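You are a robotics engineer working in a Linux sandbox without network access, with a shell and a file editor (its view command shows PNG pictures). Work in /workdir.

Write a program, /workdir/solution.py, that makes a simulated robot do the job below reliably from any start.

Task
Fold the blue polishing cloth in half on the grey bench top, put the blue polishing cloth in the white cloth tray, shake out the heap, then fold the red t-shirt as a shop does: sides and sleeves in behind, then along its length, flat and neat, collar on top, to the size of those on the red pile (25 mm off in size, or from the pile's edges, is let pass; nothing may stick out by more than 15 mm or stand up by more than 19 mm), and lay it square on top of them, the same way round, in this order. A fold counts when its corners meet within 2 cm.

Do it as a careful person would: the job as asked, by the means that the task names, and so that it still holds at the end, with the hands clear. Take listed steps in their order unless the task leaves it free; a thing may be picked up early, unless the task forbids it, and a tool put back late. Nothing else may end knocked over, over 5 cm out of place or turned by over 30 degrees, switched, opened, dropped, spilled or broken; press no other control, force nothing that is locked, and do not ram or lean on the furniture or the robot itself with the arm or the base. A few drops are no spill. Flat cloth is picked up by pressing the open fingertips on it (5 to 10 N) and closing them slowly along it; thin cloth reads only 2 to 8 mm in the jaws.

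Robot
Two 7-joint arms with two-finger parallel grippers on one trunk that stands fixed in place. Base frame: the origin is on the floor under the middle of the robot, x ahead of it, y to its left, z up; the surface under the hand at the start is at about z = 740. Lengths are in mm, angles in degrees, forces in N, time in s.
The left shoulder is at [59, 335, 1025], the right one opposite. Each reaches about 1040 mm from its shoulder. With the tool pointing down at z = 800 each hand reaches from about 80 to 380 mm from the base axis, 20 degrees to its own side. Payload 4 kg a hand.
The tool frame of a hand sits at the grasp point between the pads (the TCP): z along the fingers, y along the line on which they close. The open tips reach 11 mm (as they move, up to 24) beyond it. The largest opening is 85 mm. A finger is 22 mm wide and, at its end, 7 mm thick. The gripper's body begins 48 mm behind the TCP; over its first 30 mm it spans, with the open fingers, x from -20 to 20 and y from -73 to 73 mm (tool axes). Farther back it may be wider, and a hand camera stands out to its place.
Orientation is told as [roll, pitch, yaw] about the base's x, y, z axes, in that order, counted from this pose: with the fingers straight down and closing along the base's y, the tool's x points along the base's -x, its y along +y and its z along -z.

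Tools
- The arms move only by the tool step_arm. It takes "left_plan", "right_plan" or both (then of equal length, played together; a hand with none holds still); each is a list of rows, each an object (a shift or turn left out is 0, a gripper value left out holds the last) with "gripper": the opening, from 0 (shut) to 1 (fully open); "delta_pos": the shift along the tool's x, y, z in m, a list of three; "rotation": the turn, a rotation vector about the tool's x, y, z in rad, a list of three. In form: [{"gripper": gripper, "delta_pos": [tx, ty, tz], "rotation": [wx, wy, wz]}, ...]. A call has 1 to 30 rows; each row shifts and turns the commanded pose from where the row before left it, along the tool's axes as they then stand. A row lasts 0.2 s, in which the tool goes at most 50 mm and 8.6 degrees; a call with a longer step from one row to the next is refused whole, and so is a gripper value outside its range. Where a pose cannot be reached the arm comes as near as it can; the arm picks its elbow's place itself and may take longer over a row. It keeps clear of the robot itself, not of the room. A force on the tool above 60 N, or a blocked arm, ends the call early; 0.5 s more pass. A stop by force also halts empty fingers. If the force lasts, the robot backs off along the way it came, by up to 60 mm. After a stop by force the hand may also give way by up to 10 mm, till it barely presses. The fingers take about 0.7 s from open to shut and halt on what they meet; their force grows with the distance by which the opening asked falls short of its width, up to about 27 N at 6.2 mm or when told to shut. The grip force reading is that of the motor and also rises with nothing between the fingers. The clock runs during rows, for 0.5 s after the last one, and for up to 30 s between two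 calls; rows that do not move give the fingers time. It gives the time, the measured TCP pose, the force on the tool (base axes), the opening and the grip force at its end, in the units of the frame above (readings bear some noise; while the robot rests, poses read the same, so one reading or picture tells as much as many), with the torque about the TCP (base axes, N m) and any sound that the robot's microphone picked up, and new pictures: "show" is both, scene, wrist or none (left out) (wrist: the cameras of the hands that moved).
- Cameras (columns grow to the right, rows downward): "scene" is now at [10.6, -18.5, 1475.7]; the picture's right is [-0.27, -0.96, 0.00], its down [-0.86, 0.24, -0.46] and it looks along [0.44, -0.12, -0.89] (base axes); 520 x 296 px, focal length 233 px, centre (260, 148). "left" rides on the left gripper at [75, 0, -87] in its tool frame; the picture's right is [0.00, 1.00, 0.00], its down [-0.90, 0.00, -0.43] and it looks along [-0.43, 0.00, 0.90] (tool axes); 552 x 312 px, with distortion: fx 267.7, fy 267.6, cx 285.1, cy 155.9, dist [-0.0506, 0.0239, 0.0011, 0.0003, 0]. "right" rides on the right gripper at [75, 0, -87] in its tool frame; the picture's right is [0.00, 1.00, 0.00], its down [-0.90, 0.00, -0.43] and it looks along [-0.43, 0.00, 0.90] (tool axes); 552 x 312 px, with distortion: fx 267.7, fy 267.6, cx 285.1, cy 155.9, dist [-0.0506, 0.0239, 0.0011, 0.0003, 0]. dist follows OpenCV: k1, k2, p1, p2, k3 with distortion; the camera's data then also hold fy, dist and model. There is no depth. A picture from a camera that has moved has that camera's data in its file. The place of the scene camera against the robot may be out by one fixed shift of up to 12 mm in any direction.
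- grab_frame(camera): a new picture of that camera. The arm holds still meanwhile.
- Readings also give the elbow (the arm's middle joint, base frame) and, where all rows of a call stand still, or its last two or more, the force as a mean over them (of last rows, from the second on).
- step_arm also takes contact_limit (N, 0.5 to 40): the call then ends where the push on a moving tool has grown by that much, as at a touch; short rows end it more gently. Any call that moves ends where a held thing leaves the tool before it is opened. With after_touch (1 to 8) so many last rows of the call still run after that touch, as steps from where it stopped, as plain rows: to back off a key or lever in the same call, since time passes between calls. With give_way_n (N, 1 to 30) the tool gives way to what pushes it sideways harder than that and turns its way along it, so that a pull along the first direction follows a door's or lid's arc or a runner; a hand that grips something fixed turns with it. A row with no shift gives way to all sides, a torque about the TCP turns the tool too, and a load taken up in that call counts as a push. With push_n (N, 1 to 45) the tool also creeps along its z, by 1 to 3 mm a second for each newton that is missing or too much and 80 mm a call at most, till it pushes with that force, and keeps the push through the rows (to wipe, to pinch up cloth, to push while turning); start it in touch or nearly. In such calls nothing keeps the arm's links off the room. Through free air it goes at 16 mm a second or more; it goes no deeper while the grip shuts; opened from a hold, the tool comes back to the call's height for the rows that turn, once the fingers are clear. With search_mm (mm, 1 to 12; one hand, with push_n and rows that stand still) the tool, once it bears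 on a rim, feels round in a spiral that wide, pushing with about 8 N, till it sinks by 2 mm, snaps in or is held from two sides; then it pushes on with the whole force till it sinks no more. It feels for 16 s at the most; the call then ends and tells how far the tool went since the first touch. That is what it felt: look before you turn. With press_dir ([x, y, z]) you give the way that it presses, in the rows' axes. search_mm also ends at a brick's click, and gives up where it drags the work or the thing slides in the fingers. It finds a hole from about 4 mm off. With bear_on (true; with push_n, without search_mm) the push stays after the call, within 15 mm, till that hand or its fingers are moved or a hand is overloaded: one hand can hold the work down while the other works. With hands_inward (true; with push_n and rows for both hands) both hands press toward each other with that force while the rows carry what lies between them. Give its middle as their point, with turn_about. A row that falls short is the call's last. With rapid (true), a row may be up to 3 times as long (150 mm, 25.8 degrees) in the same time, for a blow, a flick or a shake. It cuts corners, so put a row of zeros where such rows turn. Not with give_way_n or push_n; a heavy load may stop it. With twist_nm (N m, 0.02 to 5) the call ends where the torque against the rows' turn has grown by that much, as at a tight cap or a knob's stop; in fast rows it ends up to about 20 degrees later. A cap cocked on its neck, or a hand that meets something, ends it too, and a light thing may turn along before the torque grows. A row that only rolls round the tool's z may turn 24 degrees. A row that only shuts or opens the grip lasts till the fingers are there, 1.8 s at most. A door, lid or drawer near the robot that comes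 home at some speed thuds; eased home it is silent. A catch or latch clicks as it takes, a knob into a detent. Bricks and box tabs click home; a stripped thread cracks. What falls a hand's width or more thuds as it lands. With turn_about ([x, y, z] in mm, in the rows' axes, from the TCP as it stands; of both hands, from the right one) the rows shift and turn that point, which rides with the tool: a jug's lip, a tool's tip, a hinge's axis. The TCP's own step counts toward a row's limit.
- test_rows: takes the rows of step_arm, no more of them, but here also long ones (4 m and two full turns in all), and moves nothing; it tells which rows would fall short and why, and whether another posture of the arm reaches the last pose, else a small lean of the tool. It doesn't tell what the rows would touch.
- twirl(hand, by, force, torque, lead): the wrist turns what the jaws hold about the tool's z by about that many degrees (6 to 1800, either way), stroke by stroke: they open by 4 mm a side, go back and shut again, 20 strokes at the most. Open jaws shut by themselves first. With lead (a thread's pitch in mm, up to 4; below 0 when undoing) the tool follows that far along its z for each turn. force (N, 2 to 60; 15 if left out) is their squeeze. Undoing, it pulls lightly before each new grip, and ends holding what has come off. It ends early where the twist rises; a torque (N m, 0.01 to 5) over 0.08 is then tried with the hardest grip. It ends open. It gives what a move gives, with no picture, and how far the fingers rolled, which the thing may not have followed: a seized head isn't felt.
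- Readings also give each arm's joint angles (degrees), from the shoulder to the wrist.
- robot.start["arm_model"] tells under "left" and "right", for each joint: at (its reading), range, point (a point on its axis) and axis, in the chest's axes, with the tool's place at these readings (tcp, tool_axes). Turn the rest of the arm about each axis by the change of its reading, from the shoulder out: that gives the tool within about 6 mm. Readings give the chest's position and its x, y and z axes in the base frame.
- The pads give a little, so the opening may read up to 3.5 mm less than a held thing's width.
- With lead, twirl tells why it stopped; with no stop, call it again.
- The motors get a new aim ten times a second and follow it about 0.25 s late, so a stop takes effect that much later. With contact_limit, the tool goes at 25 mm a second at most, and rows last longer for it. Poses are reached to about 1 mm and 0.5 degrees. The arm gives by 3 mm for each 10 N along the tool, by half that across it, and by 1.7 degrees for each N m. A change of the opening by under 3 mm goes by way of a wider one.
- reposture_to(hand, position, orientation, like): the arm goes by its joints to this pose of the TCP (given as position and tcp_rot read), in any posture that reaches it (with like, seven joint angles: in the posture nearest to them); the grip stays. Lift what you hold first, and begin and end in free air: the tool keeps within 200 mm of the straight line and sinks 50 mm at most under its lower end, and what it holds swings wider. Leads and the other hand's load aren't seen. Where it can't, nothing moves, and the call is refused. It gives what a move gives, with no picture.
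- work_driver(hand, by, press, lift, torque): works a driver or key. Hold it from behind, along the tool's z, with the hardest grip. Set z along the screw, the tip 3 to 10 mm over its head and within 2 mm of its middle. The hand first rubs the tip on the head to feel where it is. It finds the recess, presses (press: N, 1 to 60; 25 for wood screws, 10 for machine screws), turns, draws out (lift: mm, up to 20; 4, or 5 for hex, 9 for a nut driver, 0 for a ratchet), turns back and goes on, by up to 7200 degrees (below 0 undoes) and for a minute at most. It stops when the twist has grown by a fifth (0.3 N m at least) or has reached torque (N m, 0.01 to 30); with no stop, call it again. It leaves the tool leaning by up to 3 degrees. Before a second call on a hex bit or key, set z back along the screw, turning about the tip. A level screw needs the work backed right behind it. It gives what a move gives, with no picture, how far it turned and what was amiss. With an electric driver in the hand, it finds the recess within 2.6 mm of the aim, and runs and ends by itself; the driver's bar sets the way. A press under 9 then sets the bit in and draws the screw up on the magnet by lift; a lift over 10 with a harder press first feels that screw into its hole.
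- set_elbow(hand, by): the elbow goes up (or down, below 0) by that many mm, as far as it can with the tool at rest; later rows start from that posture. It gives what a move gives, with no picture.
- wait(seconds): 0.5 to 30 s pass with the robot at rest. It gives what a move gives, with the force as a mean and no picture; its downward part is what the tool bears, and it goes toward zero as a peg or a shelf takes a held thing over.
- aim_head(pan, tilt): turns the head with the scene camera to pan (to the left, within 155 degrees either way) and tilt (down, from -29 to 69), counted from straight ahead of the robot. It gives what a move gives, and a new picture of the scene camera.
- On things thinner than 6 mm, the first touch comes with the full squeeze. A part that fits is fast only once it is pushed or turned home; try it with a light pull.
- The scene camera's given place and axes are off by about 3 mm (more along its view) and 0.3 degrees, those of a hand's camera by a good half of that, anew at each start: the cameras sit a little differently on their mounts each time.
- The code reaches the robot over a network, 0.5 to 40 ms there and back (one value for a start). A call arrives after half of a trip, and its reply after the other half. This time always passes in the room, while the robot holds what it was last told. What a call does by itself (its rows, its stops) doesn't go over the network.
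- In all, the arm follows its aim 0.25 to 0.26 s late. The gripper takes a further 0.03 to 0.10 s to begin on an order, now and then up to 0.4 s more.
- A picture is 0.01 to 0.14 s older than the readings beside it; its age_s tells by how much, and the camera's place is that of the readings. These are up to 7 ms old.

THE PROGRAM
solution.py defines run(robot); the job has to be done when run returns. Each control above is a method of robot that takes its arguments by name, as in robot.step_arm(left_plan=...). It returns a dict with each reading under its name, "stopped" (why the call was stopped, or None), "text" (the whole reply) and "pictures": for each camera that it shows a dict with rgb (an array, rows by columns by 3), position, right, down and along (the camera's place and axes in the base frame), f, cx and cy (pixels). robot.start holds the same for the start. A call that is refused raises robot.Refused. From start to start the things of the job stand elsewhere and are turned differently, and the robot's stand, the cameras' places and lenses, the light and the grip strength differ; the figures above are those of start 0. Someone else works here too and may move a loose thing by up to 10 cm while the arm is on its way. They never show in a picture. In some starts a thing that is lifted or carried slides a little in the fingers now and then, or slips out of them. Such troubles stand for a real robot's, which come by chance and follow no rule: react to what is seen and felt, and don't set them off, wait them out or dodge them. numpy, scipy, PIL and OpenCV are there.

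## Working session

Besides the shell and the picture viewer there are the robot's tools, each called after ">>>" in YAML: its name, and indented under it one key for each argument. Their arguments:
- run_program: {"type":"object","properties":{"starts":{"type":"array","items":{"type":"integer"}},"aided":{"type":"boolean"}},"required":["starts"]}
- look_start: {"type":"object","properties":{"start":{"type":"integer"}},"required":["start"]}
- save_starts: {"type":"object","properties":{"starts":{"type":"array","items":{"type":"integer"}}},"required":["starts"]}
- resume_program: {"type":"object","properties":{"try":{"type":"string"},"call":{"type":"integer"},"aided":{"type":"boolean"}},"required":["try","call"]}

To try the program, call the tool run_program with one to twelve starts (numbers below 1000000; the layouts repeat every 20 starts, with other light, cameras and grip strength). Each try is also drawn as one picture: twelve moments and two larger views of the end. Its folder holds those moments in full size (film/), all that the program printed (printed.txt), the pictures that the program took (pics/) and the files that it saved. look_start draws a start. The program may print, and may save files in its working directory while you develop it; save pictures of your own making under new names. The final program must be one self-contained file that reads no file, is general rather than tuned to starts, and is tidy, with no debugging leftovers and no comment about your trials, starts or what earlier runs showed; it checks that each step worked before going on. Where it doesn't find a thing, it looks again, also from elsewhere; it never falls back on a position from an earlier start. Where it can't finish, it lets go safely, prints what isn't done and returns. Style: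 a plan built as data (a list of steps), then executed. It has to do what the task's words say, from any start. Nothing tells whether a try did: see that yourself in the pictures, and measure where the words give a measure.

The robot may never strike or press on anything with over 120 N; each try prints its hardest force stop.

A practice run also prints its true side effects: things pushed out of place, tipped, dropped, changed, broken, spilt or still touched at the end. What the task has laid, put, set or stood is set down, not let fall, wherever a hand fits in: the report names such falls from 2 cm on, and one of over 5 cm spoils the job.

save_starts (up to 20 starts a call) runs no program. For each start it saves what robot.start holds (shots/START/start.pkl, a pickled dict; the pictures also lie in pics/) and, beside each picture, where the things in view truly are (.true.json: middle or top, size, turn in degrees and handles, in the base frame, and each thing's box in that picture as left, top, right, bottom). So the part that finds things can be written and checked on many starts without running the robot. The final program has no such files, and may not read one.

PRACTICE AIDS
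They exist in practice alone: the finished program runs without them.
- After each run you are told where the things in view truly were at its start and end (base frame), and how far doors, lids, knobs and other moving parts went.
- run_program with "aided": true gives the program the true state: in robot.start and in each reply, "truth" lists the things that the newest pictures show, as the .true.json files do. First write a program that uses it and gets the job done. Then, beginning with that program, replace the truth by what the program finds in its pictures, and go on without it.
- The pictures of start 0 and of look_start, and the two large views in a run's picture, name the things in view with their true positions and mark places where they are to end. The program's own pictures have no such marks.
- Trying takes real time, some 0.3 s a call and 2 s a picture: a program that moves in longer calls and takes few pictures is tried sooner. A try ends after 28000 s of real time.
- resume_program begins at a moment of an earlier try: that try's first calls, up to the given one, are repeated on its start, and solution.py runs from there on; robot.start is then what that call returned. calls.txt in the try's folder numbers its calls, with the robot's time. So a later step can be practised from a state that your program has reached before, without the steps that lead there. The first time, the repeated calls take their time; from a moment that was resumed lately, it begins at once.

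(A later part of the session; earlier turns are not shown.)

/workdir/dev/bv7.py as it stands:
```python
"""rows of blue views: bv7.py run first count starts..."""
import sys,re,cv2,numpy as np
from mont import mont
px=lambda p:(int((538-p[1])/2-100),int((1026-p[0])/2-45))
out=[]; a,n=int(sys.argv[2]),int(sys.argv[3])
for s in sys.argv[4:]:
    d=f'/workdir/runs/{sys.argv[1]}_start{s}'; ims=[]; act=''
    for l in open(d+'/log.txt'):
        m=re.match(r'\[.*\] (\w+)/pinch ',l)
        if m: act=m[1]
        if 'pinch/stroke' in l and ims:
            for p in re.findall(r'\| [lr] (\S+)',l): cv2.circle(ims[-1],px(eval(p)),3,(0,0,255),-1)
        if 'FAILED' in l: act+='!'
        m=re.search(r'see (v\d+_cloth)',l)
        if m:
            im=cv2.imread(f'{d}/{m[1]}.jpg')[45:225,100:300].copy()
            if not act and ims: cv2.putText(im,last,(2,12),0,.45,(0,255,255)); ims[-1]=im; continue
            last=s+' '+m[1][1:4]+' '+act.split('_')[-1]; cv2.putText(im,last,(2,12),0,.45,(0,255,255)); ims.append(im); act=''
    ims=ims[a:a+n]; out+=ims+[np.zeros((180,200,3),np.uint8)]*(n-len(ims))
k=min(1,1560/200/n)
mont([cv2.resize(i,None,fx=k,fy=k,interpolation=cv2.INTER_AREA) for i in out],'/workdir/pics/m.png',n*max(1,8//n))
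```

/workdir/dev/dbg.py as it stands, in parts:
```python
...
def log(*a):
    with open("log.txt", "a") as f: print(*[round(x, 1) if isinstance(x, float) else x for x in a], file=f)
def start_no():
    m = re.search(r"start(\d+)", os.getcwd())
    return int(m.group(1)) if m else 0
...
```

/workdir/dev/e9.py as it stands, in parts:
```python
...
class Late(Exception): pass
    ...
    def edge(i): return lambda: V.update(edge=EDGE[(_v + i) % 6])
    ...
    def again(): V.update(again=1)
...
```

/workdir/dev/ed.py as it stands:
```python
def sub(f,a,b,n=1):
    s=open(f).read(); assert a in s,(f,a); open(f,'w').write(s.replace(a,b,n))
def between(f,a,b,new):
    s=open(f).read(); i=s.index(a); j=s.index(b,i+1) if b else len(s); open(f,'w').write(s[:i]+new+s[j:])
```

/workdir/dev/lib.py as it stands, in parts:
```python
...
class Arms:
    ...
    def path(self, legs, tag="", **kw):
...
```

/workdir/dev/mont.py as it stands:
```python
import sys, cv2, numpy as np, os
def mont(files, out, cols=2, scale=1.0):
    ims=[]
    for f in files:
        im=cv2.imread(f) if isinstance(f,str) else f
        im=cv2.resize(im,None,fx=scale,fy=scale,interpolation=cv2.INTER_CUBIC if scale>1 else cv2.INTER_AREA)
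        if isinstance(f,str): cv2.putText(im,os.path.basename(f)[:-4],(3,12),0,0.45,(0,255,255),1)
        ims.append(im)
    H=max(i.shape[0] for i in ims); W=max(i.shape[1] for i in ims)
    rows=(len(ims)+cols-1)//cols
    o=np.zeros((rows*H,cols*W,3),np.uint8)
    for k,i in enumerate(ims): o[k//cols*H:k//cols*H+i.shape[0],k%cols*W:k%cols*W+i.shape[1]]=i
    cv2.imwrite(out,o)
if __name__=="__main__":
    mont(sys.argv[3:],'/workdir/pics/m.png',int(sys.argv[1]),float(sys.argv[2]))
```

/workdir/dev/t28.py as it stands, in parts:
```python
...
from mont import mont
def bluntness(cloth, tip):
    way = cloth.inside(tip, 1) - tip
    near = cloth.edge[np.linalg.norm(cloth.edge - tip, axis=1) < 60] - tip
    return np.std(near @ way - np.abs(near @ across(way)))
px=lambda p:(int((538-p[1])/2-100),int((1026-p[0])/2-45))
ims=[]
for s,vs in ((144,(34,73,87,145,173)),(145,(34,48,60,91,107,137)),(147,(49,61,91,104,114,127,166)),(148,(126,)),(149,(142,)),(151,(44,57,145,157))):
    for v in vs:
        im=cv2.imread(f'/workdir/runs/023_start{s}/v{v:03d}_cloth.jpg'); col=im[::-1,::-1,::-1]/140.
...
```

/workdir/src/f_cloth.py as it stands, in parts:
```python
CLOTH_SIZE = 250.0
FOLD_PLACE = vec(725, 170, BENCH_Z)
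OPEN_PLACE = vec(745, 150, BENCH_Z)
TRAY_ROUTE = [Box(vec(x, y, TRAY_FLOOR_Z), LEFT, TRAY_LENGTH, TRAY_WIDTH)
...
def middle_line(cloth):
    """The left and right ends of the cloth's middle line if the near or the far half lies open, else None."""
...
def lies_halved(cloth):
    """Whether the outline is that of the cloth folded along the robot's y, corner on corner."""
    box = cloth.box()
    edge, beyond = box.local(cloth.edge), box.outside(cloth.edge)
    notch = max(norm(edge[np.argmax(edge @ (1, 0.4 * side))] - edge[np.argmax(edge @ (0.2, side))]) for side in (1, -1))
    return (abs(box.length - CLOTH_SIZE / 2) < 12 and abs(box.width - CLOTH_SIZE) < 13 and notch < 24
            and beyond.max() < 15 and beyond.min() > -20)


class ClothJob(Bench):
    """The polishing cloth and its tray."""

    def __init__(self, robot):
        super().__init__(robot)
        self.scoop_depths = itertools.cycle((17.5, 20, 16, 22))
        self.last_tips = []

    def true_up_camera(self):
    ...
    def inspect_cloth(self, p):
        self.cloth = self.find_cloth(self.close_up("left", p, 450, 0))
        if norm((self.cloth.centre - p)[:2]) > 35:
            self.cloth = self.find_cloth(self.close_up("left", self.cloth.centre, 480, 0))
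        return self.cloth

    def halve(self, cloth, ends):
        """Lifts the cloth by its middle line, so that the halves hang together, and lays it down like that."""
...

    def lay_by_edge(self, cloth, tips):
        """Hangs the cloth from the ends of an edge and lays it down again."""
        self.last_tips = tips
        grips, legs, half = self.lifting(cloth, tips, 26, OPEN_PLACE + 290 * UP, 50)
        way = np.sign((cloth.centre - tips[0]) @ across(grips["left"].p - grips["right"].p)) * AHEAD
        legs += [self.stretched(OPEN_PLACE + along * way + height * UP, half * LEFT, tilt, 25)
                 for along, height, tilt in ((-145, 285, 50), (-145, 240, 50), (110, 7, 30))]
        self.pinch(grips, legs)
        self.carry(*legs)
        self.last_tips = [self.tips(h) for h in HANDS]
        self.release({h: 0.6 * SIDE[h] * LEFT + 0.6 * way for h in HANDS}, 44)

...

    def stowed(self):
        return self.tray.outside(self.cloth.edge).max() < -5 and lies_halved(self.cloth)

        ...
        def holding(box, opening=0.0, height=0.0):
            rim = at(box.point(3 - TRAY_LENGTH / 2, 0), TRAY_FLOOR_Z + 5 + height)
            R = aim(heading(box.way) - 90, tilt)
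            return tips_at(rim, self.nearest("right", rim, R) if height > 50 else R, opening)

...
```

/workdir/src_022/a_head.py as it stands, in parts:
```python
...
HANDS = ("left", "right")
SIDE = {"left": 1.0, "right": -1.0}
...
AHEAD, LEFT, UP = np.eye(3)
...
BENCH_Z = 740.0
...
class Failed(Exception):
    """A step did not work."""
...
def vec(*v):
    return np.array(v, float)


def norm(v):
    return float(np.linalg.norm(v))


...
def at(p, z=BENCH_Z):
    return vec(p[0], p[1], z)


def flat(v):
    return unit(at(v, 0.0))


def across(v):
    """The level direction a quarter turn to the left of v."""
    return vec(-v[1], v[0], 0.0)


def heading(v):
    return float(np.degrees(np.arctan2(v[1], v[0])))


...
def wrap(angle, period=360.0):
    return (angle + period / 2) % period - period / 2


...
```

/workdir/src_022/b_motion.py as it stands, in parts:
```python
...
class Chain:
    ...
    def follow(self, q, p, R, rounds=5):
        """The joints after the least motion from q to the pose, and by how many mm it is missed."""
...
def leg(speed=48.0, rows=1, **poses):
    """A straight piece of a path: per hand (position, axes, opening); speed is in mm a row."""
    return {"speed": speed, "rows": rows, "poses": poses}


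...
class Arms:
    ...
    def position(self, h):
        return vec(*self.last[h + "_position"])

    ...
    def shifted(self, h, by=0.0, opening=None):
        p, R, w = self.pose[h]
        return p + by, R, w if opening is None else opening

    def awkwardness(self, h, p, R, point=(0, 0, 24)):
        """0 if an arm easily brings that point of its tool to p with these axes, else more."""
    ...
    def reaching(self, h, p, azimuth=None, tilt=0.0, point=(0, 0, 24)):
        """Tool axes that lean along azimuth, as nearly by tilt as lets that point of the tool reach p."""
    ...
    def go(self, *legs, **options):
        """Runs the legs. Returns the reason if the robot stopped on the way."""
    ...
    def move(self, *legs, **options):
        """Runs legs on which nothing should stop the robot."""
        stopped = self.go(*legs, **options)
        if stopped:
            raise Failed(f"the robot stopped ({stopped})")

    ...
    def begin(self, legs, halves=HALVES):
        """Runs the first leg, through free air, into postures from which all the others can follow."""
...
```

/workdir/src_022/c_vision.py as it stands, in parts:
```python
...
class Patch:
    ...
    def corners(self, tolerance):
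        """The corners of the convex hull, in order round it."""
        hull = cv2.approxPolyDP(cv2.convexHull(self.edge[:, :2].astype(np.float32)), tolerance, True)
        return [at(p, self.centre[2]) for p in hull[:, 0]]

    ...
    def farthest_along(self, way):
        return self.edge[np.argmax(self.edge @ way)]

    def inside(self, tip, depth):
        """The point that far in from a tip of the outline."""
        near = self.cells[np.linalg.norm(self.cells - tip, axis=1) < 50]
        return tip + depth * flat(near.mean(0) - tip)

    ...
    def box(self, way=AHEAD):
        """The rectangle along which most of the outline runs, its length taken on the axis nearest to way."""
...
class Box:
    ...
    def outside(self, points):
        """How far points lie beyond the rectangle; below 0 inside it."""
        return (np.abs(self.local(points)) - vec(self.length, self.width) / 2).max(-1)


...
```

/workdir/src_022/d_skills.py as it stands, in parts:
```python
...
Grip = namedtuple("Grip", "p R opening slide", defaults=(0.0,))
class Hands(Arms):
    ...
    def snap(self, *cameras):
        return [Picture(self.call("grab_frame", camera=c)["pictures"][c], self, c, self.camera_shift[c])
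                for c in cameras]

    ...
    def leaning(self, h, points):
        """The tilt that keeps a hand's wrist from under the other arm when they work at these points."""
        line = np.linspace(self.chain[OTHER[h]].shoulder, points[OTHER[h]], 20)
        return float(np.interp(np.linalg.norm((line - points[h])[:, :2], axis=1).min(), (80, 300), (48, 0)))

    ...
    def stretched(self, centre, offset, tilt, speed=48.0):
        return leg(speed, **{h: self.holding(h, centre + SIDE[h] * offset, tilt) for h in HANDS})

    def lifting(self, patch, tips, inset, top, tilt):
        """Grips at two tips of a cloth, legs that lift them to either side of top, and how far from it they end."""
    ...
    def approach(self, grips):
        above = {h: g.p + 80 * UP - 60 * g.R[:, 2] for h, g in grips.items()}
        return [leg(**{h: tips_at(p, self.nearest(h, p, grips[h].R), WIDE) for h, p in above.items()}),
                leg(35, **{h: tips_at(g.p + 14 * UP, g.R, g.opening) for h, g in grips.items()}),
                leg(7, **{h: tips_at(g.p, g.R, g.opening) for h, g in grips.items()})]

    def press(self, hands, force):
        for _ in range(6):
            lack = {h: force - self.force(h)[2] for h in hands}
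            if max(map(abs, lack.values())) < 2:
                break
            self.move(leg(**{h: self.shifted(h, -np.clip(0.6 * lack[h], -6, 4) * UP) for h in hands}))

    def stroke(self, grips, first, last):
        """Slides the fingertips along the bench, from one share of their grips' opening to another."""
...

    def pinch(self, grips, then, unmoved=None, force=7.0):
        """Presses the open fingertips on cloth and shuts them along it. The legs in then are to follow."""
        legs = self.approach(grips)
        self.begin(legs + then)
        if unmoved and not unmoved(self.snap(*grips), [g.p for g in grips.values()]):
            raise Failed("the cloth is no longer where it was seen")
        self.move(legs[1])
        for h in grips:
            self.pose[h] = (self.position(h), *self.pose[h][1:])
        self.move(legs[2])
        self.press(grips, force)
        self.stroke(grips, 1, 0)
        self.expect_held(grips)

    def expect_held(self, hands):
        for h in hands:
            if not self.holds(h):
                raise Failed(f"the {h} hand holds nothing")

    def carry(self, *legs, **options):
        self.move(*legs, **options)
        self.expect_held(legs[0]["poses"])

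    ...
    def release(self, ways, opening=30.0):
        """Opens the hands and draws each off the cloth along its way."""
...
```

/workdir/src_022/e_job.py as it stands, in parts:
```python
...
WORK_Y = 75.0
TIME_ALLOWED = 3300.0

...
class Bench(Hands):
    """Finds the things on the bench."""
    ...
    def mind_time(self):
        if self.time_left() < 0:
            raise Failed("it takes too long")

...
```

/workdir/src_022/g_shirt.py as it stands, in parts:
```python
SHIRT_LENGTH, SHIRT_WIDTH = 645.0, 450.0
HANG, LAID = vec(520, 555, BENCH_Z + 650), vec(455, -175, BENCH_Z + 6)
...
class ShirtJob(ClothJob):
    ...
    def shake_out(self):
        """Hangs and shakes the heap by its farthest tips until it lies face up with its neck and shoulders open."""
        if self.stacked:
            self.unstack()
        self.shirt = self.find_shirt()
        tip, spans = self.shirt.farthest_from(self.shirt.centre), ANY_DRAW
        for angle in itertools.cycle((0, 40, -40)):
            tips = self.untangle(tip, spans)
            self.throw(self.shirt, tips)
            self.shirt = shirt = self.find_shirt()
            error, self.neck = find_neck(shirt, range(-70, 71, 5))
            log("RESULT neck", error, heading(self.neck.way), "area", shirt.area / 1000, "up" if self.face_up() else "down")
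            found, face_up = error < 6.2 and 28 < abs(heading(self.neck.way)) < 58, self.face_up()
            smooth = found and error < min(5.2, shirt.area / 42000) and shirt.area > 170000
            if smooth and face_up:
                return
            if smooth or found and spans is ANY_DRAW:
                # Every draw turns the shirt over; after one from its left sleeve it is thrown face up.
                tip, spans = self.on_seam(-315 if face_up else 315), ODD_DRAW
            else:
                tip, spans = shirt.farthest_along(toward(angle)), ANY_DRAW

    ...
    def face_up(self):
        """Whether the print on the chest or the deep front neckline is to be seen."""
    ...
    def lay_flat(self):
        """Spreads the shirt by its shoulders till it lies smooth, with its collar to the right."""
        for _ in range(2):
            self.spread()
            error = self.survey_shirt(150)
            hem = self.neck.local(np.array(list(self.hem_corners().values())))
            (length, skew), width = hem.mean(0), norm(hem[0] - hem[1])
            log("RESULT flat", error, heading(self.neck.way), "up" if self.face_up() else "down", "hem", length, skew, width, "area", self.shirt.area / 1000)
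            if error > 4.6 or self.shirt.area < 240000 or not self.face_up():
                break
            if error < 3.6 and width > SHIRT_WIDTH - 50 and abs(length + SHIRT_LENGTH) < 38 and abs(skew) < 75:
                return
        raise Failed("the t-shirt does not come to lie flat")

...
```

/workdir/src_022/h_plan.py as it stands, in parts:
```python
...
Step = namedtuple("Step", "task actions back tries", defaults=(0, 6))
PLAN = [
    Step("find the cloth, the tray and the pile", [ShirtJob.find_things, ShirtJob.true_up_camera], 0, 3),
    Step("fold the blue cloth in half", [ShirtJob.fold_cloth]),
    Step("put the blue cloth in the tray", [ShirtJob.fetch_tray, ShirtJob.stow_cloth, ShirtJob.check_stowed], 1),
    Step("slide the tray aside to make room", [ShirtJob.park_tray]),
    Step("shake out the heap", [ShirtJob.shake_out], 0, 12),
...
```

View /workdir/pics/m.png

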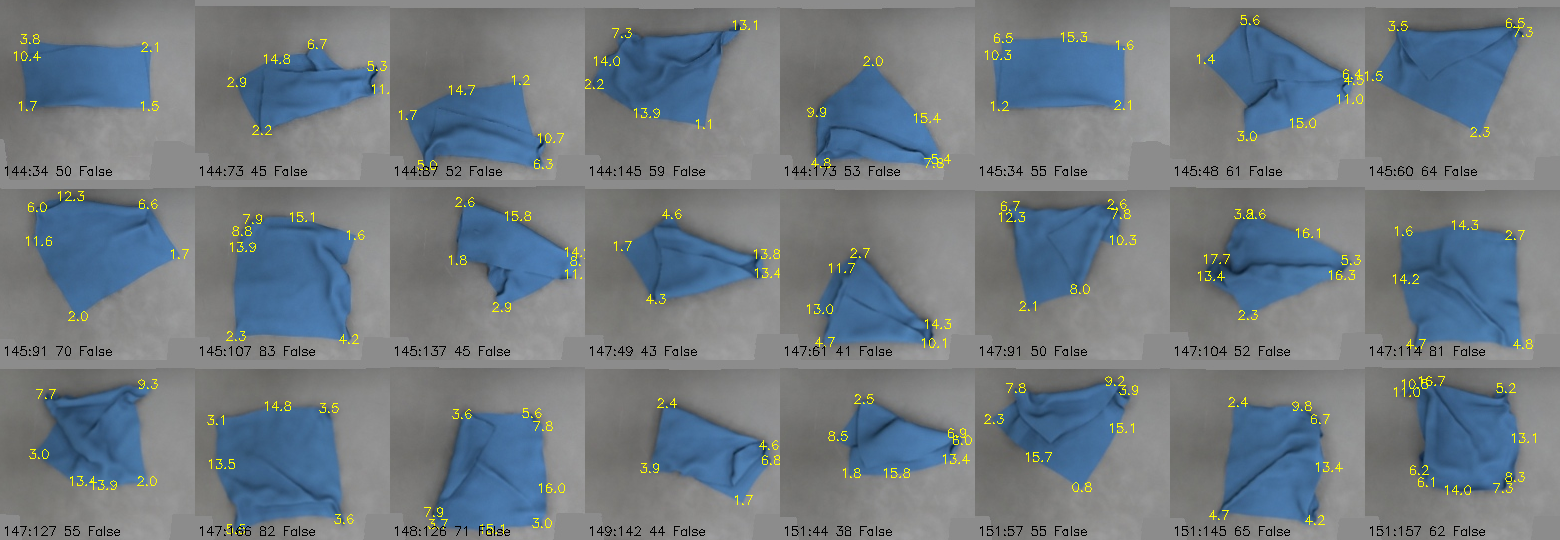

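```bash
cd /workdir; python - <<'E'
import sys; sys.path.insert(0,'dev')
from ed import *
f='src/f_cloth.py'
sub(f,"OPEN_PLACE = vec(745, 150, BENCH_Z)","OPEN_PLACE = vec(745, 90, BENCH_Z)")
sub(f,"abs(box.length - CLOTH_SIZE / 2) < 12 and","-12 < box.length - CLOTH_SIZE / 2 < 7 and")
sub(f,'''class ClothJob(Bench):''','''def bluntness(cloth, tip):
    """By how many mm the outline round a tip differs from a right angle."""
    way = cloth.inside(tip, 1) - tip
    near = cloth.edge[np.linalg.norm(cloth.edge - tip, axis=1) < 60] - tip
    return np.std(near @ way - np.abs(near @ across(way)))


class ClothJob(Bench):''')
between(f,"    def lay_by_edge","    def stowed",'''    def stretch(self, cloth, tips):
        """Presses on two opposite corners and slides them apart till the cloth is taut between them."""
        points = {h: at(cloth.inside(p, 30)) for h, p in zip(HANDS, tips)}
        grips = {h: Grip(p, self.reaching(h, p, None, self.leaning(h, points)), 10) for h, p in points.items()}
        pull = flat(tips[0] - tips[1]) * (np.sqrt(2) * CLOTH_SIZE + 8 - norm(tips[0] - tips[1])) / 2
        self.touch(grips, [], None, 3.5)
        self.move(leg(8, **{h: self.shifted(h, SIDE[h] * pull) for h in HANDS}))
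        self.release({h: 0 * UP for h in HANDS}, 10)

    def lay_by_edge(self, cloth, tips):
        """Hangs the cloth from two corners, draws them apart and lays it down again."""
        self.last_tips, top = tips, OPEN_PLACE + 290 * UP
        grips, lift, _ = self.lifting(cloth, tips, 24, top, 50)
        way = np.sign((cloth.centre - tips[0]) @ across(grips["left"].p - grips["right"].p)) * AHEAD

        def laying(half):
            return [self.stretched(OPEN_PLACE + along * way + height * UP, half * LEFT, tilt, 25)
                    for along, height, tilt in ((-175, 280, 50), (-120, 215, 50), (105, 6, 30))]

        self.pinch(grips, lift + laying(100))
        self.carry(*lift)
        self.go(self.stretched(top, 155 * LEFT, 50, 5), contact_limit=2.0)
        self.carry(*laying(norm(self.tips("left") - self.tips("right")) / 2 - 5))
        self.last_tips = [self.tips(h) for h in HANDS]
        self.unpinch(HANDS)

    def lay_by_tip(self, cloth, tip):
        """Hangs the cloth from a tip and lays it out lengthwise."""
        self.last_tips = [tip]
        p, end = at(cloth.inside(tip, 22)), OPEN_PLACE + vec(15, -150, 6)
        legs = [leg(speed, left=self.holding("left", q, tilt)) for q, tilt, speed in (
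            (p + 200 * UP, 30, 48), (end + vec(0, 480, 380), 55, 48), (end + vec(0, 350, 310), 55, 30), (end, 30, 30))]
        self.pinch({"left": Grip(p, self.reaching("left", p), 44)}, legs)
        self.carry(*legs[:2])
        self.carry(*legs[2:])
        self.last_tips = [end]
        self.unpinch(["left"])

    def open_cloth(self, cloth, gained):
        """Hangs a rumpled cloth from what is most like a true edge, or from a tip if that has not helped."""
        tips, by_tip = cloth.corners(7), len(self.last_tips) == 1
        flaws = vec(*(bluntness(cloth, p) + 50 * (abs(self.tray.outside(cloth.inside(p, 22))) < 32) for p in tips))
        stale = vec(*(any(norm(p - last) < 60 for last in self.last_tips) for p in tips))
        costs = np.where(stale, 3.0 if by_tip else flaws + 3, flaws)

        def edge_cost(pair):
            ends = sorted((cloth.inside(tips[i], 24) for i in pair), key=lambda p: -p[1])
            span = norm(tips[pair[0]] - tips[pair[1]])
            hard = any(self.awkwardness(h, p, self.reaching(h, p)) > 25 for h, p in zip(HANDS, ends))
            return costs[list(pair)].sum() + 50 * hard + np.interp(span, (130, 160, 225, 262, 290), (20, 2.5, 0, 0, 6))

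        pair = min(itertools.combinations(range(len(tips)), 2), key=edge_cost)
        if edge_cost(pair) < 9.5 and (by_tip or gained or cloth.area > 0.62 * CLOTH_SIZE ** 2):
            self.lay_by_edge(cloth, [tips[i] for i in pair])
        else:
            # Tips on the far side count more: that is where the free corners of a fold lie.
            out = np.linalg.norm(tips - cloth.centre + vec(30, 10, 0), axis=1)
            self.lay_by_tip(cloth, tips[np.argmax(out - 4 * flaws * bool(self.last_tips) - 100 * stale)])

    def smooth_cloth(self, cloth):
        """Stretches an open cloth along its diagonals as long as they are too short."""
        for _ in range(3):
            way = cloth.box().way
            diagonals = [[cloth.farthest_along(side * (across(way) + end * way)) for side in (1, -1)] for end in (1, -1)]
            tips = min(diagonals, key=lambda tips: norm(tips[0] - tips[1]))
            if not 260 < norm(tips[0] - tips[1]) < 338 or cloth.area < 0.64 * CLOTH_SIZE ** 2:
                break
            self.stretch(cloth, tips)
            cloth = self.inspect_cloth(cloth.centre)
        return cloth

    def fold_cloth(self):
        """Folds the cloth; if it is rumpled or out of reach, it is first hung and laid open."""
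        cloth = before = self.inspect_cloth(self.cloth.centre)
        for _ in range(16):
            self.mind_time()
            if lies_halved(cloth) and not self.last_tips:
                return
            cloth = self.smooth_cloth(cloth)
            line = middle_line(cloth)
            log("RESULT cloth", line is not None, cloth.area / 625)
            if line is not None and 560 < line[:, 0].max() < 810:
                self.last_tips = []
                self.halve(cloth, line)
            else:
                self.open_cloth(cloth, cloth.area > before.area + 3000)
            before, cloth = cloth, self.inspect_cloth(OPEN_PLACE + 10 * AHEAD if self.last_tips else FOLD_PLACE + 60 * AHEAD)
        raise Failed("the blue cloth does not come to lie folded")

''')
f='src/d_skills.py'
between(f,"    def pinch(","    def expect_held",'''    def touch(self, grips, then, unmoved, force):
        """Presses the open fingertips on cloth, in postures from which the legs in then can follow."""
        legs = self.approach(grips)
        self.begin(legs + then)
        if unmoved and not unmoved(self.snap(*grips), [g.p for g in grips.values()]):
            raise Failed("the cloth is no longer where it was seen")
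        self.move(legs[1])
        for h in grips:
            self.pose[h] = (self.position(h), *self.pose[h][1:])
        self.move(legs[2])
        self.press(grips, force)

    def pinch(self, grips, then, unmoved=None, force=7.0):
        self.touch(grips, then, unmoved, force)
        self.stroke(grips, 1, 0)
        self.expect_held(grips)

    def unpinch(self, hands):
        """Lets go by opening the fingers along the bench, which takes out the crease of the pinch."""
        self.press(hands, 4.0)
        self.stroke({h: Grip(self.tips(h), self.pose[h][1], 44) for h in hands}, 0, 1)
        self.release({h: 0 * UP for h in hands}, 44)

''')
f='src/g_shirt.py'
sub(f,"shirt.area > 170000","shirt.area > 196000")
between(f,"            if error > 4.6 or","        raise Failed(\"the t-shirt does not come to lie flat",'''            if error > 4.6 or self.shirt.area < 285000 or not self.face_up():
                break
            straight = abs(skew) < 75 and abs(wrap(heading(self.neck.way) - heading(LAID - HANG))) < 13
            if error < 4.1 and straight and width > SHIRT_WIDTH - 50 and abs(length + SHIRT_LENGTH) < 38:
                return
''')
sub('src/e_job.py',"TIME_ALLOWED = 3300.0","TIME_ALLOWED = 2400.0")
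E
grep -h 'RESULT flat' runs/0{18,19,20,22}_start*/log.txt | awk '{printf "%.1f/%.0f/%.0f/%.0f/%.0f ",$3,$4,$7,$8,$11}'; echo; grep -h -A8 'halve/release' runs/0{19,20,21,22}_start*/log.txt | grep 'see v' | awk '{printf "%s ",$5}'; echo;  grep -h -B1 'RESULT stowed' runs/0{19,20,21,22}_start*/log.txt runs/023_start15[23]/log.txt | grep 'see v' | awk '{printf "%s ",$5}'
cat > dev/e17.py <<'E'

_v = start_no() % 8
def log_side(j, picture): pass
Bench.time_left = lambda j: 9999 if j.last["t"] < 480 else -1
PLAN[2:] = []
_halve = ClothJob.halve
_first = [True]
def _bad(self, cloth, ends):
    if _first[0]:
        ends = ends.copy()
        ends[0, 0] += (16, -16, -16, -16, 16, -16, 16, -16)[_v]
    _first[0] = False
    return _halve(self, cloth, ends)
ClothJob.halve = _bad
if "fake" in os.getcwd():
    def t(j):
        c = j.inspect_cloth(j.cloth.centre); j.stretch(c, [c.farthest_along(s * vec(1, 1, 0)) for s in (1, -1)])
        j.open_cloth(c, True); j.lay_by_tip(c, c.corners(7)[0])
    PLAN[1:] = [Step("t", [t], 0, 1)]
E
LINES_MAX=12 dev/dry.sh e17 144
```

```text
2.2/-94/-674/26/309 1.9/-91/-633/29/276 1.8/-95/-675/3/278 2.6/-94/-668/28/288 5.4/-95/-647/79/300 5.0/-92/-644/66/300 7.0/-90/-620/102/294 2.7/-95/-670/28/280 3.5/-98/-667/32/284 2.4/-93/-667/33/298 2.4/-95/-663/38/306 2.1/-95/-666/35/307 3.3/-98/-675/-43/301 1.2/-96/-664/-38/296 2.4/-93/-675/19/307 2.4/-94/-670/36/304 3.2/-92/-669/54/298 1.9/-95/-676/36/304 5.0/-94/-678/52/311 4.5/-95/-678/50/306 3.4/-94/-673/60/307 2.2/-93/-669/45/304 2.2/-95/-672/45/309 3.6/-95/-669/34/302 2.0/-90/-658/57/301 2.4/-96/-668/-8/304 5.0/-103/-623/-60/272 2.3/-95/-670/26/308 2.5/-94/-675/29/304 5.4/-87/-638/125/297 3.5/-93/-674/61/310 2.4/-95/-674/-7/310 7.0/-86/-640/116/303 1.9/-95/-626/3/276 2.2/-93/-667/46/305 3.8/-100/-672/-32/295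 3.9/-95/-670/4/303 4.8/-98/-675/-30/297 3.0/-98/-671/-8/297 6.8/-91/-528/148/251 4.4/-94/-673/41/303 4.9/-96/-667/40/303 3.7/-94/-653/1/295 3.1/-112/-639/-27/294 2.6/-92/-675/28/303 2.4/-95/-674/-34/310 2.4/-95/-672/22/308 2.6/-95/-668/-9/300 3.8/-94/-673/60/312 3.3/-93/-671/45/310 3.1/-95/-670/32/304 2.2/-96/-668/21/296 
124 320 123 320 123 320 123 320 123 320 124 320 123 320 123 320 125 320 122 320 121 320 122 320 123 320 123 320 123 123 320 123 320 120 320 123 320 123 320 123 320 121 178 177 130 125 118 124 122 320 124 320 122 320 123 320 123 320 123 320 123 320 131 320 124 320 123 320 129 320 130 320 123 320 124 320 123 320 122 320 123 320 125 320 123 320 122 320 123 320 123 320 123 123 320 
123 122 123 123 123 122 122 122 122 123 123 122 122 123 123 124 123 121 121 121 121 123 122 122 123 123 122 122 122 121 122 121 122 122 123 123 123 121 123 121 122 122 121 122 123 122 123 125 131 122 123 123 122 122 121 121 121 123 123 122 122 121 121 122 122 122 122 122 122 132 136 The job is done.
== 144: [51 3s t=100.0] unpinc repost 4
[47] lay_by_tip/carry 21 | l [755,-57,773] j[29,64,-1,59,1,27,-1] 
    ! GAP -3
[48] unpinch/press 1 | l [755,-57,771] j[29,64,-1,59,1,27,-1] 
    ! GAP -3
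[49] unpinch/press 1 | l [755,-57,768] j[29,64,-1,59,1,27,-1] 
    ! GAP -3
[50] unpinch/stroke 9 | l [755,-57,767] j[29,64,-1,59,1,27,-1] 
    ! GAP -3
[51] unpinch/release 8 | l [755,-57,927] j[29,53,-1,52,1,45,0] 
    ! GAP -31
```

```bash
cd /workdir; sed -i 's/CLOTH_SIZE \/ 2 < 7 and/CLOTH_SIZE \/ 2 < 6 and/' src/f_cloth.py; cat src/*.py dev/dbg.py dev/e17.py > solution.py
```

```text
(no output)
```

>>> run_program:
  starts: [144,145,146,147,148,149,150,151]
  aided: true

```text
start 144: the program ran to its end; ended at 507 s after 278 calls; force stops 0; side effects: none; picture: runs/028_start144/film.png
truly, at the start (base frame, mm): blue polishing cloth middle [722.0, 288.0, 741.0], its own corners [[594.0, 419.0, 742.0], [589.0, 169.0, 741.0], [842.0, 162.0, 741.0], [846.0, 412.0, 741.0]], 100% lying open; grey bench top top [598.0, -165.0, 740.0], turned -90.0 degrees; white cloth tray top [350.0, 286.0, 744.0], turned -81.0 degrees; red t-shirt middle [462.0, -157.0, 794.0], its own corners (two of the hem, then the upper outer ends) [[380.0, -118.0, 742.0], [405.0, -136.0, 742.0], [374.0, -205.0, 766.0], [385.0, -198.0, 741.0]], the middle of its top edge [492.0, -167.0, 827.0], 10% lying open; white cloth tray middle [350.0, 286.0, 752.0], turned -81.0 degrees
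truly, at the end (base frame, mm): blue polishing cloth middle [773.0, 23.0, 751.0], its own corners [[781.0, 146.0, 741.0], [809.0, 92.0, 766.0], [752.0, -74.0, 772.0], [770.0, 23.0, 750.0]], 31% lying open; grey bench top top [598.0, -165.0, 740.0], turned -90.0 degrees; white cloth tray top [350.0, 286.0, 744.0], turned -81.0 degrees; red t-shirt middle [462.0, -157.0, 794.0], its own corners (two of the hem, then the upper outer ends) [[380.0, -118.0, 742.0], [405.0, -136.0, 742.0], [374.0, -205.0, 766.0], [385.0, -198.0, 741.0]], the middle of its top edge [492.0, -166.0, 827.0], 10% lying open
Could not fold the blue cloth in half: the left hand holds nothing.
Could not fold the blue cloth in half: the left hand holds nothing.
Could not fold the blue cloth in half: the left hand holds nothing.
Could not fold the blue cloth in half: it takes too long.
Not done:

start 145: the program ran to its end; ended at 272 s after 153 calls; force stops 0; side effects: none; picture: runs/028_start145/film.png
truly, at the start (base frame, mm): blue polishing cloth middle [722.0, 288.0, 741.0], its own corners [[594.0, 419.0, 742.0], [589.0, 170.0, 741.0], [842.0, 163.0, 741.0], [846.0, 412.0, 741.0]], 100% lying open; white cloth tray top [354.0, 212.0, 744.0], turned -93.0 degrees; red t-shirt middle [462.0, -132.0, 784.0], its own corners (two of the hem, then the upper outer ends) [[368.0, -140.0, 743.0], [472.0, -114.0, 742.0], [381.0, -258.0, 752.0], [393.0, -73.0, 741.0]], the middle of its top edge [571.0, -164.0, 744.0], 12% lying open; white cloth tray middle [354.0, 212.0, 752.0], turned -93.0 degrees
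truly, at the end (base frame, mm): blue polishing cloth middle [789.0, 166.0, 743.0], its own corners [[847.0, 293.0, 741.0], [843.0, 292.0, 743.0], [838.0, 48.0, 756.0], [824.0, 54.0, 741.0]], 52% lying open; grey bench top top [598.0, -165.0, 740.0], turned -90.0 degrees; white cloth tray top [354.0, 212.0, 744.0], turned -93.0 degrees; red t-shirt middle [462.0, -132.0, 784.0], its own corners (two of the hem, then the upper outer ends) [[368.0, -140.0, 743.0], [472.0, -114.0, 742.0], [381.0, -258.0, 752.0], [393.0, -73.0, 741.0]], the middle of its top edge [571.0, -164.0, 744.0], 12% lying open
Could not fold the blue cloth in half: the left hand holds nothing.
The job is done.

start 146: the program ran to its end; ended at 538 s after 307 calls; force stops 0; side effects: none; picture: runs/028_start146/film.png
truly, at the start (base frame, mm): blue polishing cloth middle [722.0, 288.0, 741.0], its own corners [[594.0, 419.0, 742.0], [589.0, 170.0, 741.0], [842.0, 163.0, 741.0], [846.0, 412.0, 741.0]], 100% lying open; grey bench top top [598.0, -165.0, 740.0], turned -90.0 degrees; white cloth tray top [439.0, 267.0, 744.0], turned -94.0 degrees; red t-shirt middle [478.0, -178.0, 784.0], its own corners (two of the hem, then the upper outer ends) [[572.0, -170.0, 743.0], [468.0, -196.0, 742.0], [559.0, -52.0, 752.0], [547.0, -237.0, 741.0]], the middle of its top edge [369.0, -146.0, 744.0], 12% lying open; white cloth tray middle [439.0, 267.0, 752.0], turned -94.0 degrees
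truly, at the end (base frame, mm): blue polishing cloth middle [781.0, 69.0, 753.0], its own corners [[748.0, -56.0, 741.0], [752.0, 170.0, 741.0], [807.0, 185.0, 743.0], [814.0, -30.0, 748.0]], 29% lying open; grey bench top top [598.0, -165.0, 740.0], turned -90.0 degrees; white cloth tray top [439.0, 267.0, 744.0], turned -94.0 degrees; red t-shirt middle [478.0, -178.0, 784.0], its own corners (two of the hem, then the upper outer ends) [[572.0, -170.0, 743.0], [468.0, -196.0, 742.0], [559.0, -52.0, 752.0], [547.0, -237.0, 741.0]], the middle of its top edge [369.0, -146.0, 744.0], 12% lying open
Could not fold the blue cloth in half: the left hand holds nothing.
Could not fold the blue cloth in half: the left hand holds nothing.
Could not fold the blue cloth in half: the left hand holds nothing.
Could not fold the blue cloth in half: it takes too long.
Not done:

start 147: the program ran to its end; ended at 510 s after 250 calls; force stops 0; side effects: none; picture: runs/028_start147/film.png
truly, at the start (base frame, mm): blue polishing cloth middle [722.0, 288.0, 741.0], its own corners [[594.0, 419.0, 742.0], [589.0, 169.0, 741.0], [842.0, 162.0, 741.0], [846.0, 412.0, 741.0]], 100% lying open; grey bench top top [598.0, -165.0, 740.0], turned -90.0 degrees; white cloth tray top [414.0, 218.0, 744.0], turned -70.0 degrees; red t-shirt middle [478.0, -178.0, 784.0], its own corners (two of the hem, then the upper outer ends) [[572.0, -170.0, 743.0], [468.0, -196.0, 742.0], [559.0, -53.0, 752.0], [547.0, -237.0, 741.0]], the middle of its top edge [369.0, -146.0, 744.0], 12% lying open; white cloth tray middle [414.0, 218.0, 752.0], turned -70.0 degrees
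truly, at the end (base frame, mm): blue polishing cloth middle [756.0, 97.0, 745.0], its own corners [[857.0, 7.0, 741.0], [694.0, -6.0, 752.0], [638.0, 216.0, 741.0], [867.0, 175.0, 741.0]], 80% lying open; grey bench top top [598.0, -165.0, 740.0], turned -90.0 degrees; white cloth tray top [414.0, 218.0, 744.0], turned -70.0 degrees; red t-shirt middle [478.0, -178.0, 784.0], its own corners (two of the hem, then the upper outer ends) [[572.0, -170.0, 743.0], [468.0, -196.0, 742.0], [558.0, -47.0, 752.0], [547.0, -237.0, 741.0]], the middle of its top edge [369.0, -146.0, 744.0], 12% lying open
Could not fold the blue cloth in half: it takes too long.
Not done:

start 148: the program ran to its end; ended at 501 s after 269 calls; force stops 0; side effects: none; picture: runs/028_start148/film.png
truly, at the start (base frame, mm): blue polishing cloth middle [722.0, 288.0, 741.0], its own corners [[594.0, 419.0, 742.0], [589.0, 169.0, 741.0], [842.0, 162.0, 741.0], [846.0, 412.0, 741.0]], 100% lying open; grey bench top top [598.0, -165.0, 740.0], turned -90.0 degrees; white cloth tray top [349.0, 229.0, 744.0], turned -94.0 degrees; red t-shirt middle [477.0, -154.0, 794.0], its own corners (two of the hem, then the upper outer ends) [[560.0, -193.0, 742.0], [535.0, -175.0, 742.0], [566.0, -105.0, 766.0], [555.0, -113.0, 741.0]], the middle of its top edge [448.0, -144.0, 827.0], 10% lying open; white cloth tray middle [349.0, 229.0, 752.0], turned -94.0 degrees
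truly, at the end (base frame, mm): blue polishing cloth middle [785.0, 176.0, 744.0], its own corners [[826.0, 311.0, 747.0], [852.0, 288.0, 754.0], [846.0, 46.0, 742.0], [813.0, 79.0, 762.0]], 55% lying open; grey bench top top [598.0, -165.0, 740.0], turned -90.0 degrees; white cloth tray top [349.0, 229.0, 744.0], turned -94.0 degrees; red t-shirt middle [477.0, -154.0, 794.0], its own corners (two of the hem, then the upper outer ends) [[560.0, -193.0, 742.0], [535.0, -175.0, 742.0], [566.0, -105.0, 766.0], [555.0, -113.0, 741.0]], the middle of its top edge [448.0, -144.0, 827.0], 10% lying open
Could not fold the blue cloth in half: the right hand holds nothing.
Could not fold the blue cloth in half: the right hand holds nothing.
Could not fold the blue cloth in half: it takes too long.
Not done:

start 149: the program ran to its end; ended at 489 s after 237 calls; force stops 0; side effects: none; picture: runs/028_start149/film.png
truly, at the start (base frame, mm): blue polishing cloth middle [722.0, 288.0, 741.0], its own corners [[594.0, 419.0, 742.0], [589.0, 169.0, 741.0], [842.0, 162.0, 741.0], [846.0, 412.0, 741.0]], 100% lying open; white cloth tray top [411.0, 205.0, 744.0], turned -113.0 degrees; red t-shirt middle [462.0, -133.0, 784.0], its own corners (two of the hem, then the upper outer ends) [[368.0, -140.0, 743.0], [472.0, -114.0, 742.0], [381.0, -258.0, 752.0], [393.0, -73.0, 741.0]], the middle of its top edge [571.0, -164.0, 744.0], 12% lying open; white cloth tray middle [411.0, 205.0, 752.0], turned -113.0 degrees
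truly, at the end (base frame, mm): blue polishing cloth middle [670.0, 86.0, 748.0], its own corners [[654.0, -57.0, 758.0], [727.0, 133.0, 755.0], [655.0, 188.0, 743.0], [740.0, 46.0, 751.0]], 46% lying open; grey bench top top [598.0, -165.0, 740.0], turned -90.0 degrees; white cloth tray top [411.0, 205.0, 744.0], turned -113.0 degrees; red t-shirt middle [462.0, -133.0, 784.0], its own corners (two of the hem, then the upper outer ends) [[368.0, -140.0, 743.0], [472.0, -114.0, 742.0], [381.0, -258.0, 752.0], [393.0, -73.0, 741.0]], the middle of its top edge [571.0, -164.0, 744.0], 12% lying open; white cloth tray middle [411.0, 205.0, 752.0], turned -113.0 degrees
Could not fold the blue cloth in half: the left hand holds nothing.
Could not fold the blue cloth in half: the robot stopped (stopped in row 4 (left hand): the held thing left the tool; the commanded pose is now the measured one).
Could not fold the blue cloth in half: the left hand holds nothing.
Could not fold the blue cloth in half: it takes too long.
Not done:

start 150: the program ran to its end; ended at 181 s after 112 calls; force stops 0; side effects: none; picture: runs/028_start150/film.png
truly, at the start (base frame, mm): blue polishing cloth middle [722.0, 288.0, 741.0], its own corners [[594.0, 419.0, 742.0], [589.0, 169.0, 741.0], [842.0, 162.0, 741.0], [846.0, 412.0, 741.0]], 100% lying open; grey bench top top [598.0, -165.0, 740.0], turned -90.0 degrees; white cloth tray top [400.0, 196.0, 744.0], turned -70.0 degrees; red t-shirt middle [462.0, -157.0, 794.0], its own corners (two of the hem, then the upper outer ends) [[380.0, -118.0, 742.0], [405.0, -136.0, 742.0], [374.0, -205.0, 766.0], [385.0, -198.0, 741.0]], the middle of its top edge [492.0, -167.0, 827.0], 10% lying open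; white cloth tray middle [400.0, 196.0, 752.0], turned -70.0 degrees
truly, at the end (base frame, mm): blue polishing cloth middle [788.0, 173.0, 743.0], its own corners [[851.0, 53.0, 751.0], [844.0, 298.0, 741.0], [842.0, 291.0, 741.0], [844.0, 47.0, 741.0]], 51% lying open; grey bench top top [598.0, -165.0, 740.0], turned -90.0 degrees; white cloth tray top [400.0, 196.0, 744.0], turned -70.0 degrees; red t-shirt middle [462.0, -157.0, 794.0], its own corners (two of the hem, then the upper outer ends) [[380.0, -118.0, 742.0], [405.0, -136.0, 742.0], [374.0, -205.0, 766.0], [385.0, -198.0, 741.0]], the middle of its top edge [492.0, -167.0, 827.0], 10% lying open
The job is done.

start 151: the program ran to its end; ended at 508 s after 276 calls; force stops 0; side effects: none; picture: runs/028_start151/film.png
truly, at the start (base frame, mm): blue polishing cloth middle [722.0, 288.0, 741.0], its own corners [[594.0, 419.0, 742.0], [589.0, 169.0, 741.0], [842.0, 162.0, 741.0], [846.0, 412.0, 741.0]], 100% lying open; grey bench top top [598.0, -165.0, 740.0], turned -90.0 degrees; white cloth tray top [369.0, 262.0, 744.0], turned -89.0 degrees; red t-shirt middle [462.0, -133.0, 784.0], its own corners (two of the hem, then the upper outer ends) [[368.0, -140.0, 743.0], [472.0, -114.0, 742.0], [381.0, -258.0, 752.0], [393.0, -73.0, 741.0]], the middle of its top edge [571.0, -164.0, 744.0], 12% lying open; white cloth tray middle [369.0, 262.0, 752.0], turned -89.0 degrees
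truly, at the end (base frame, mm): blue polishing cloth middle [782.0, 36.0, 750.0], its own corners [[832.0, 182.0, 741.0], [794.0, 104.0, 751.0], [737.0, -73.0, 763.0], [703.0, 54.0, 741.0]], 38% lying open; grey bench top top [598.0, -165.0, 740.0], turned -90.0 degrees; white cloth tray top [369.0, 262.0, 744.0], turned -89.0 degrees; red t-shirt middle [463.0, -132.0, 780.0], its own corners (two of the hem, then the upper outer ends) [[368.0, -140.0, 743.0], [472.0, -114.0, 742.0], [382.0, -259.0, 752.0], [393.0, -73.0, 741.0]], the middle of its top edge [572.0, -164.0, 744.0], 12% lying open
Could not fold the blue cloth in half: the robot stopped (stopped in row 5 (right hand): the held thing left the tool; the commanded pose is now the measured one).
Could not fold the blue cloth in half: the right hand holds nothing.
Could not fold the blue cloth in half: the robot stopped (stopped in row 17 (left hand): the held thing left the tool; the commanded pose is now the measured one).
Could not fold the blue cloth in half: the robot stopped (stopped in row 4 (left hand): the held thing left the tool; the commanded pose is now the measured one).
Could not fold the blue cloth in half: it takes too long.
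Not done:
```

```bash
cd /workdir/dev; python bv7.py 028 1 12 144 145 146 147 148 149 150 151
```

```text
(no output)
```

View /workdir/pics/m.png

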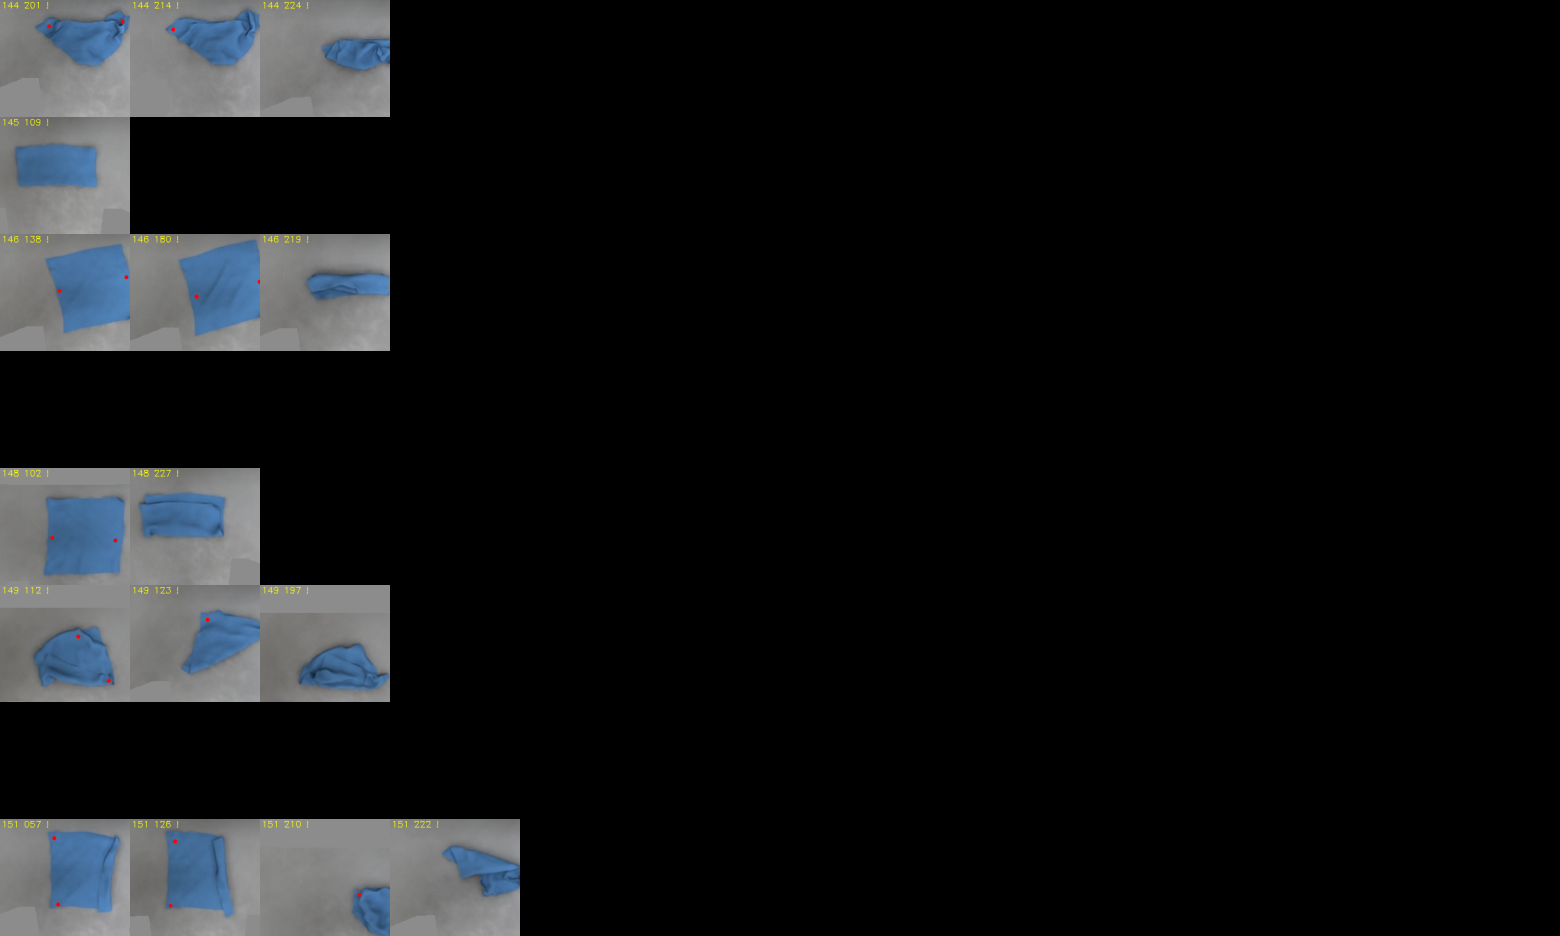

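```bash
cd /workdir/dev; python - <<'E'
from ed import *
sub('bv7.py',r"(\w+)/pinch ",r"(halve|lay_by_\w+|stow_cloth|stretch|pinch)/(carry|touch) ")
sub('bv7.py',"/2-100)","/2-125)"); sub('bv7.py',"100:300]","125:325]")
E
python bv7.py 028 1 12 144 145 146 147 148 149 150 151
```

```text
(no output)
```

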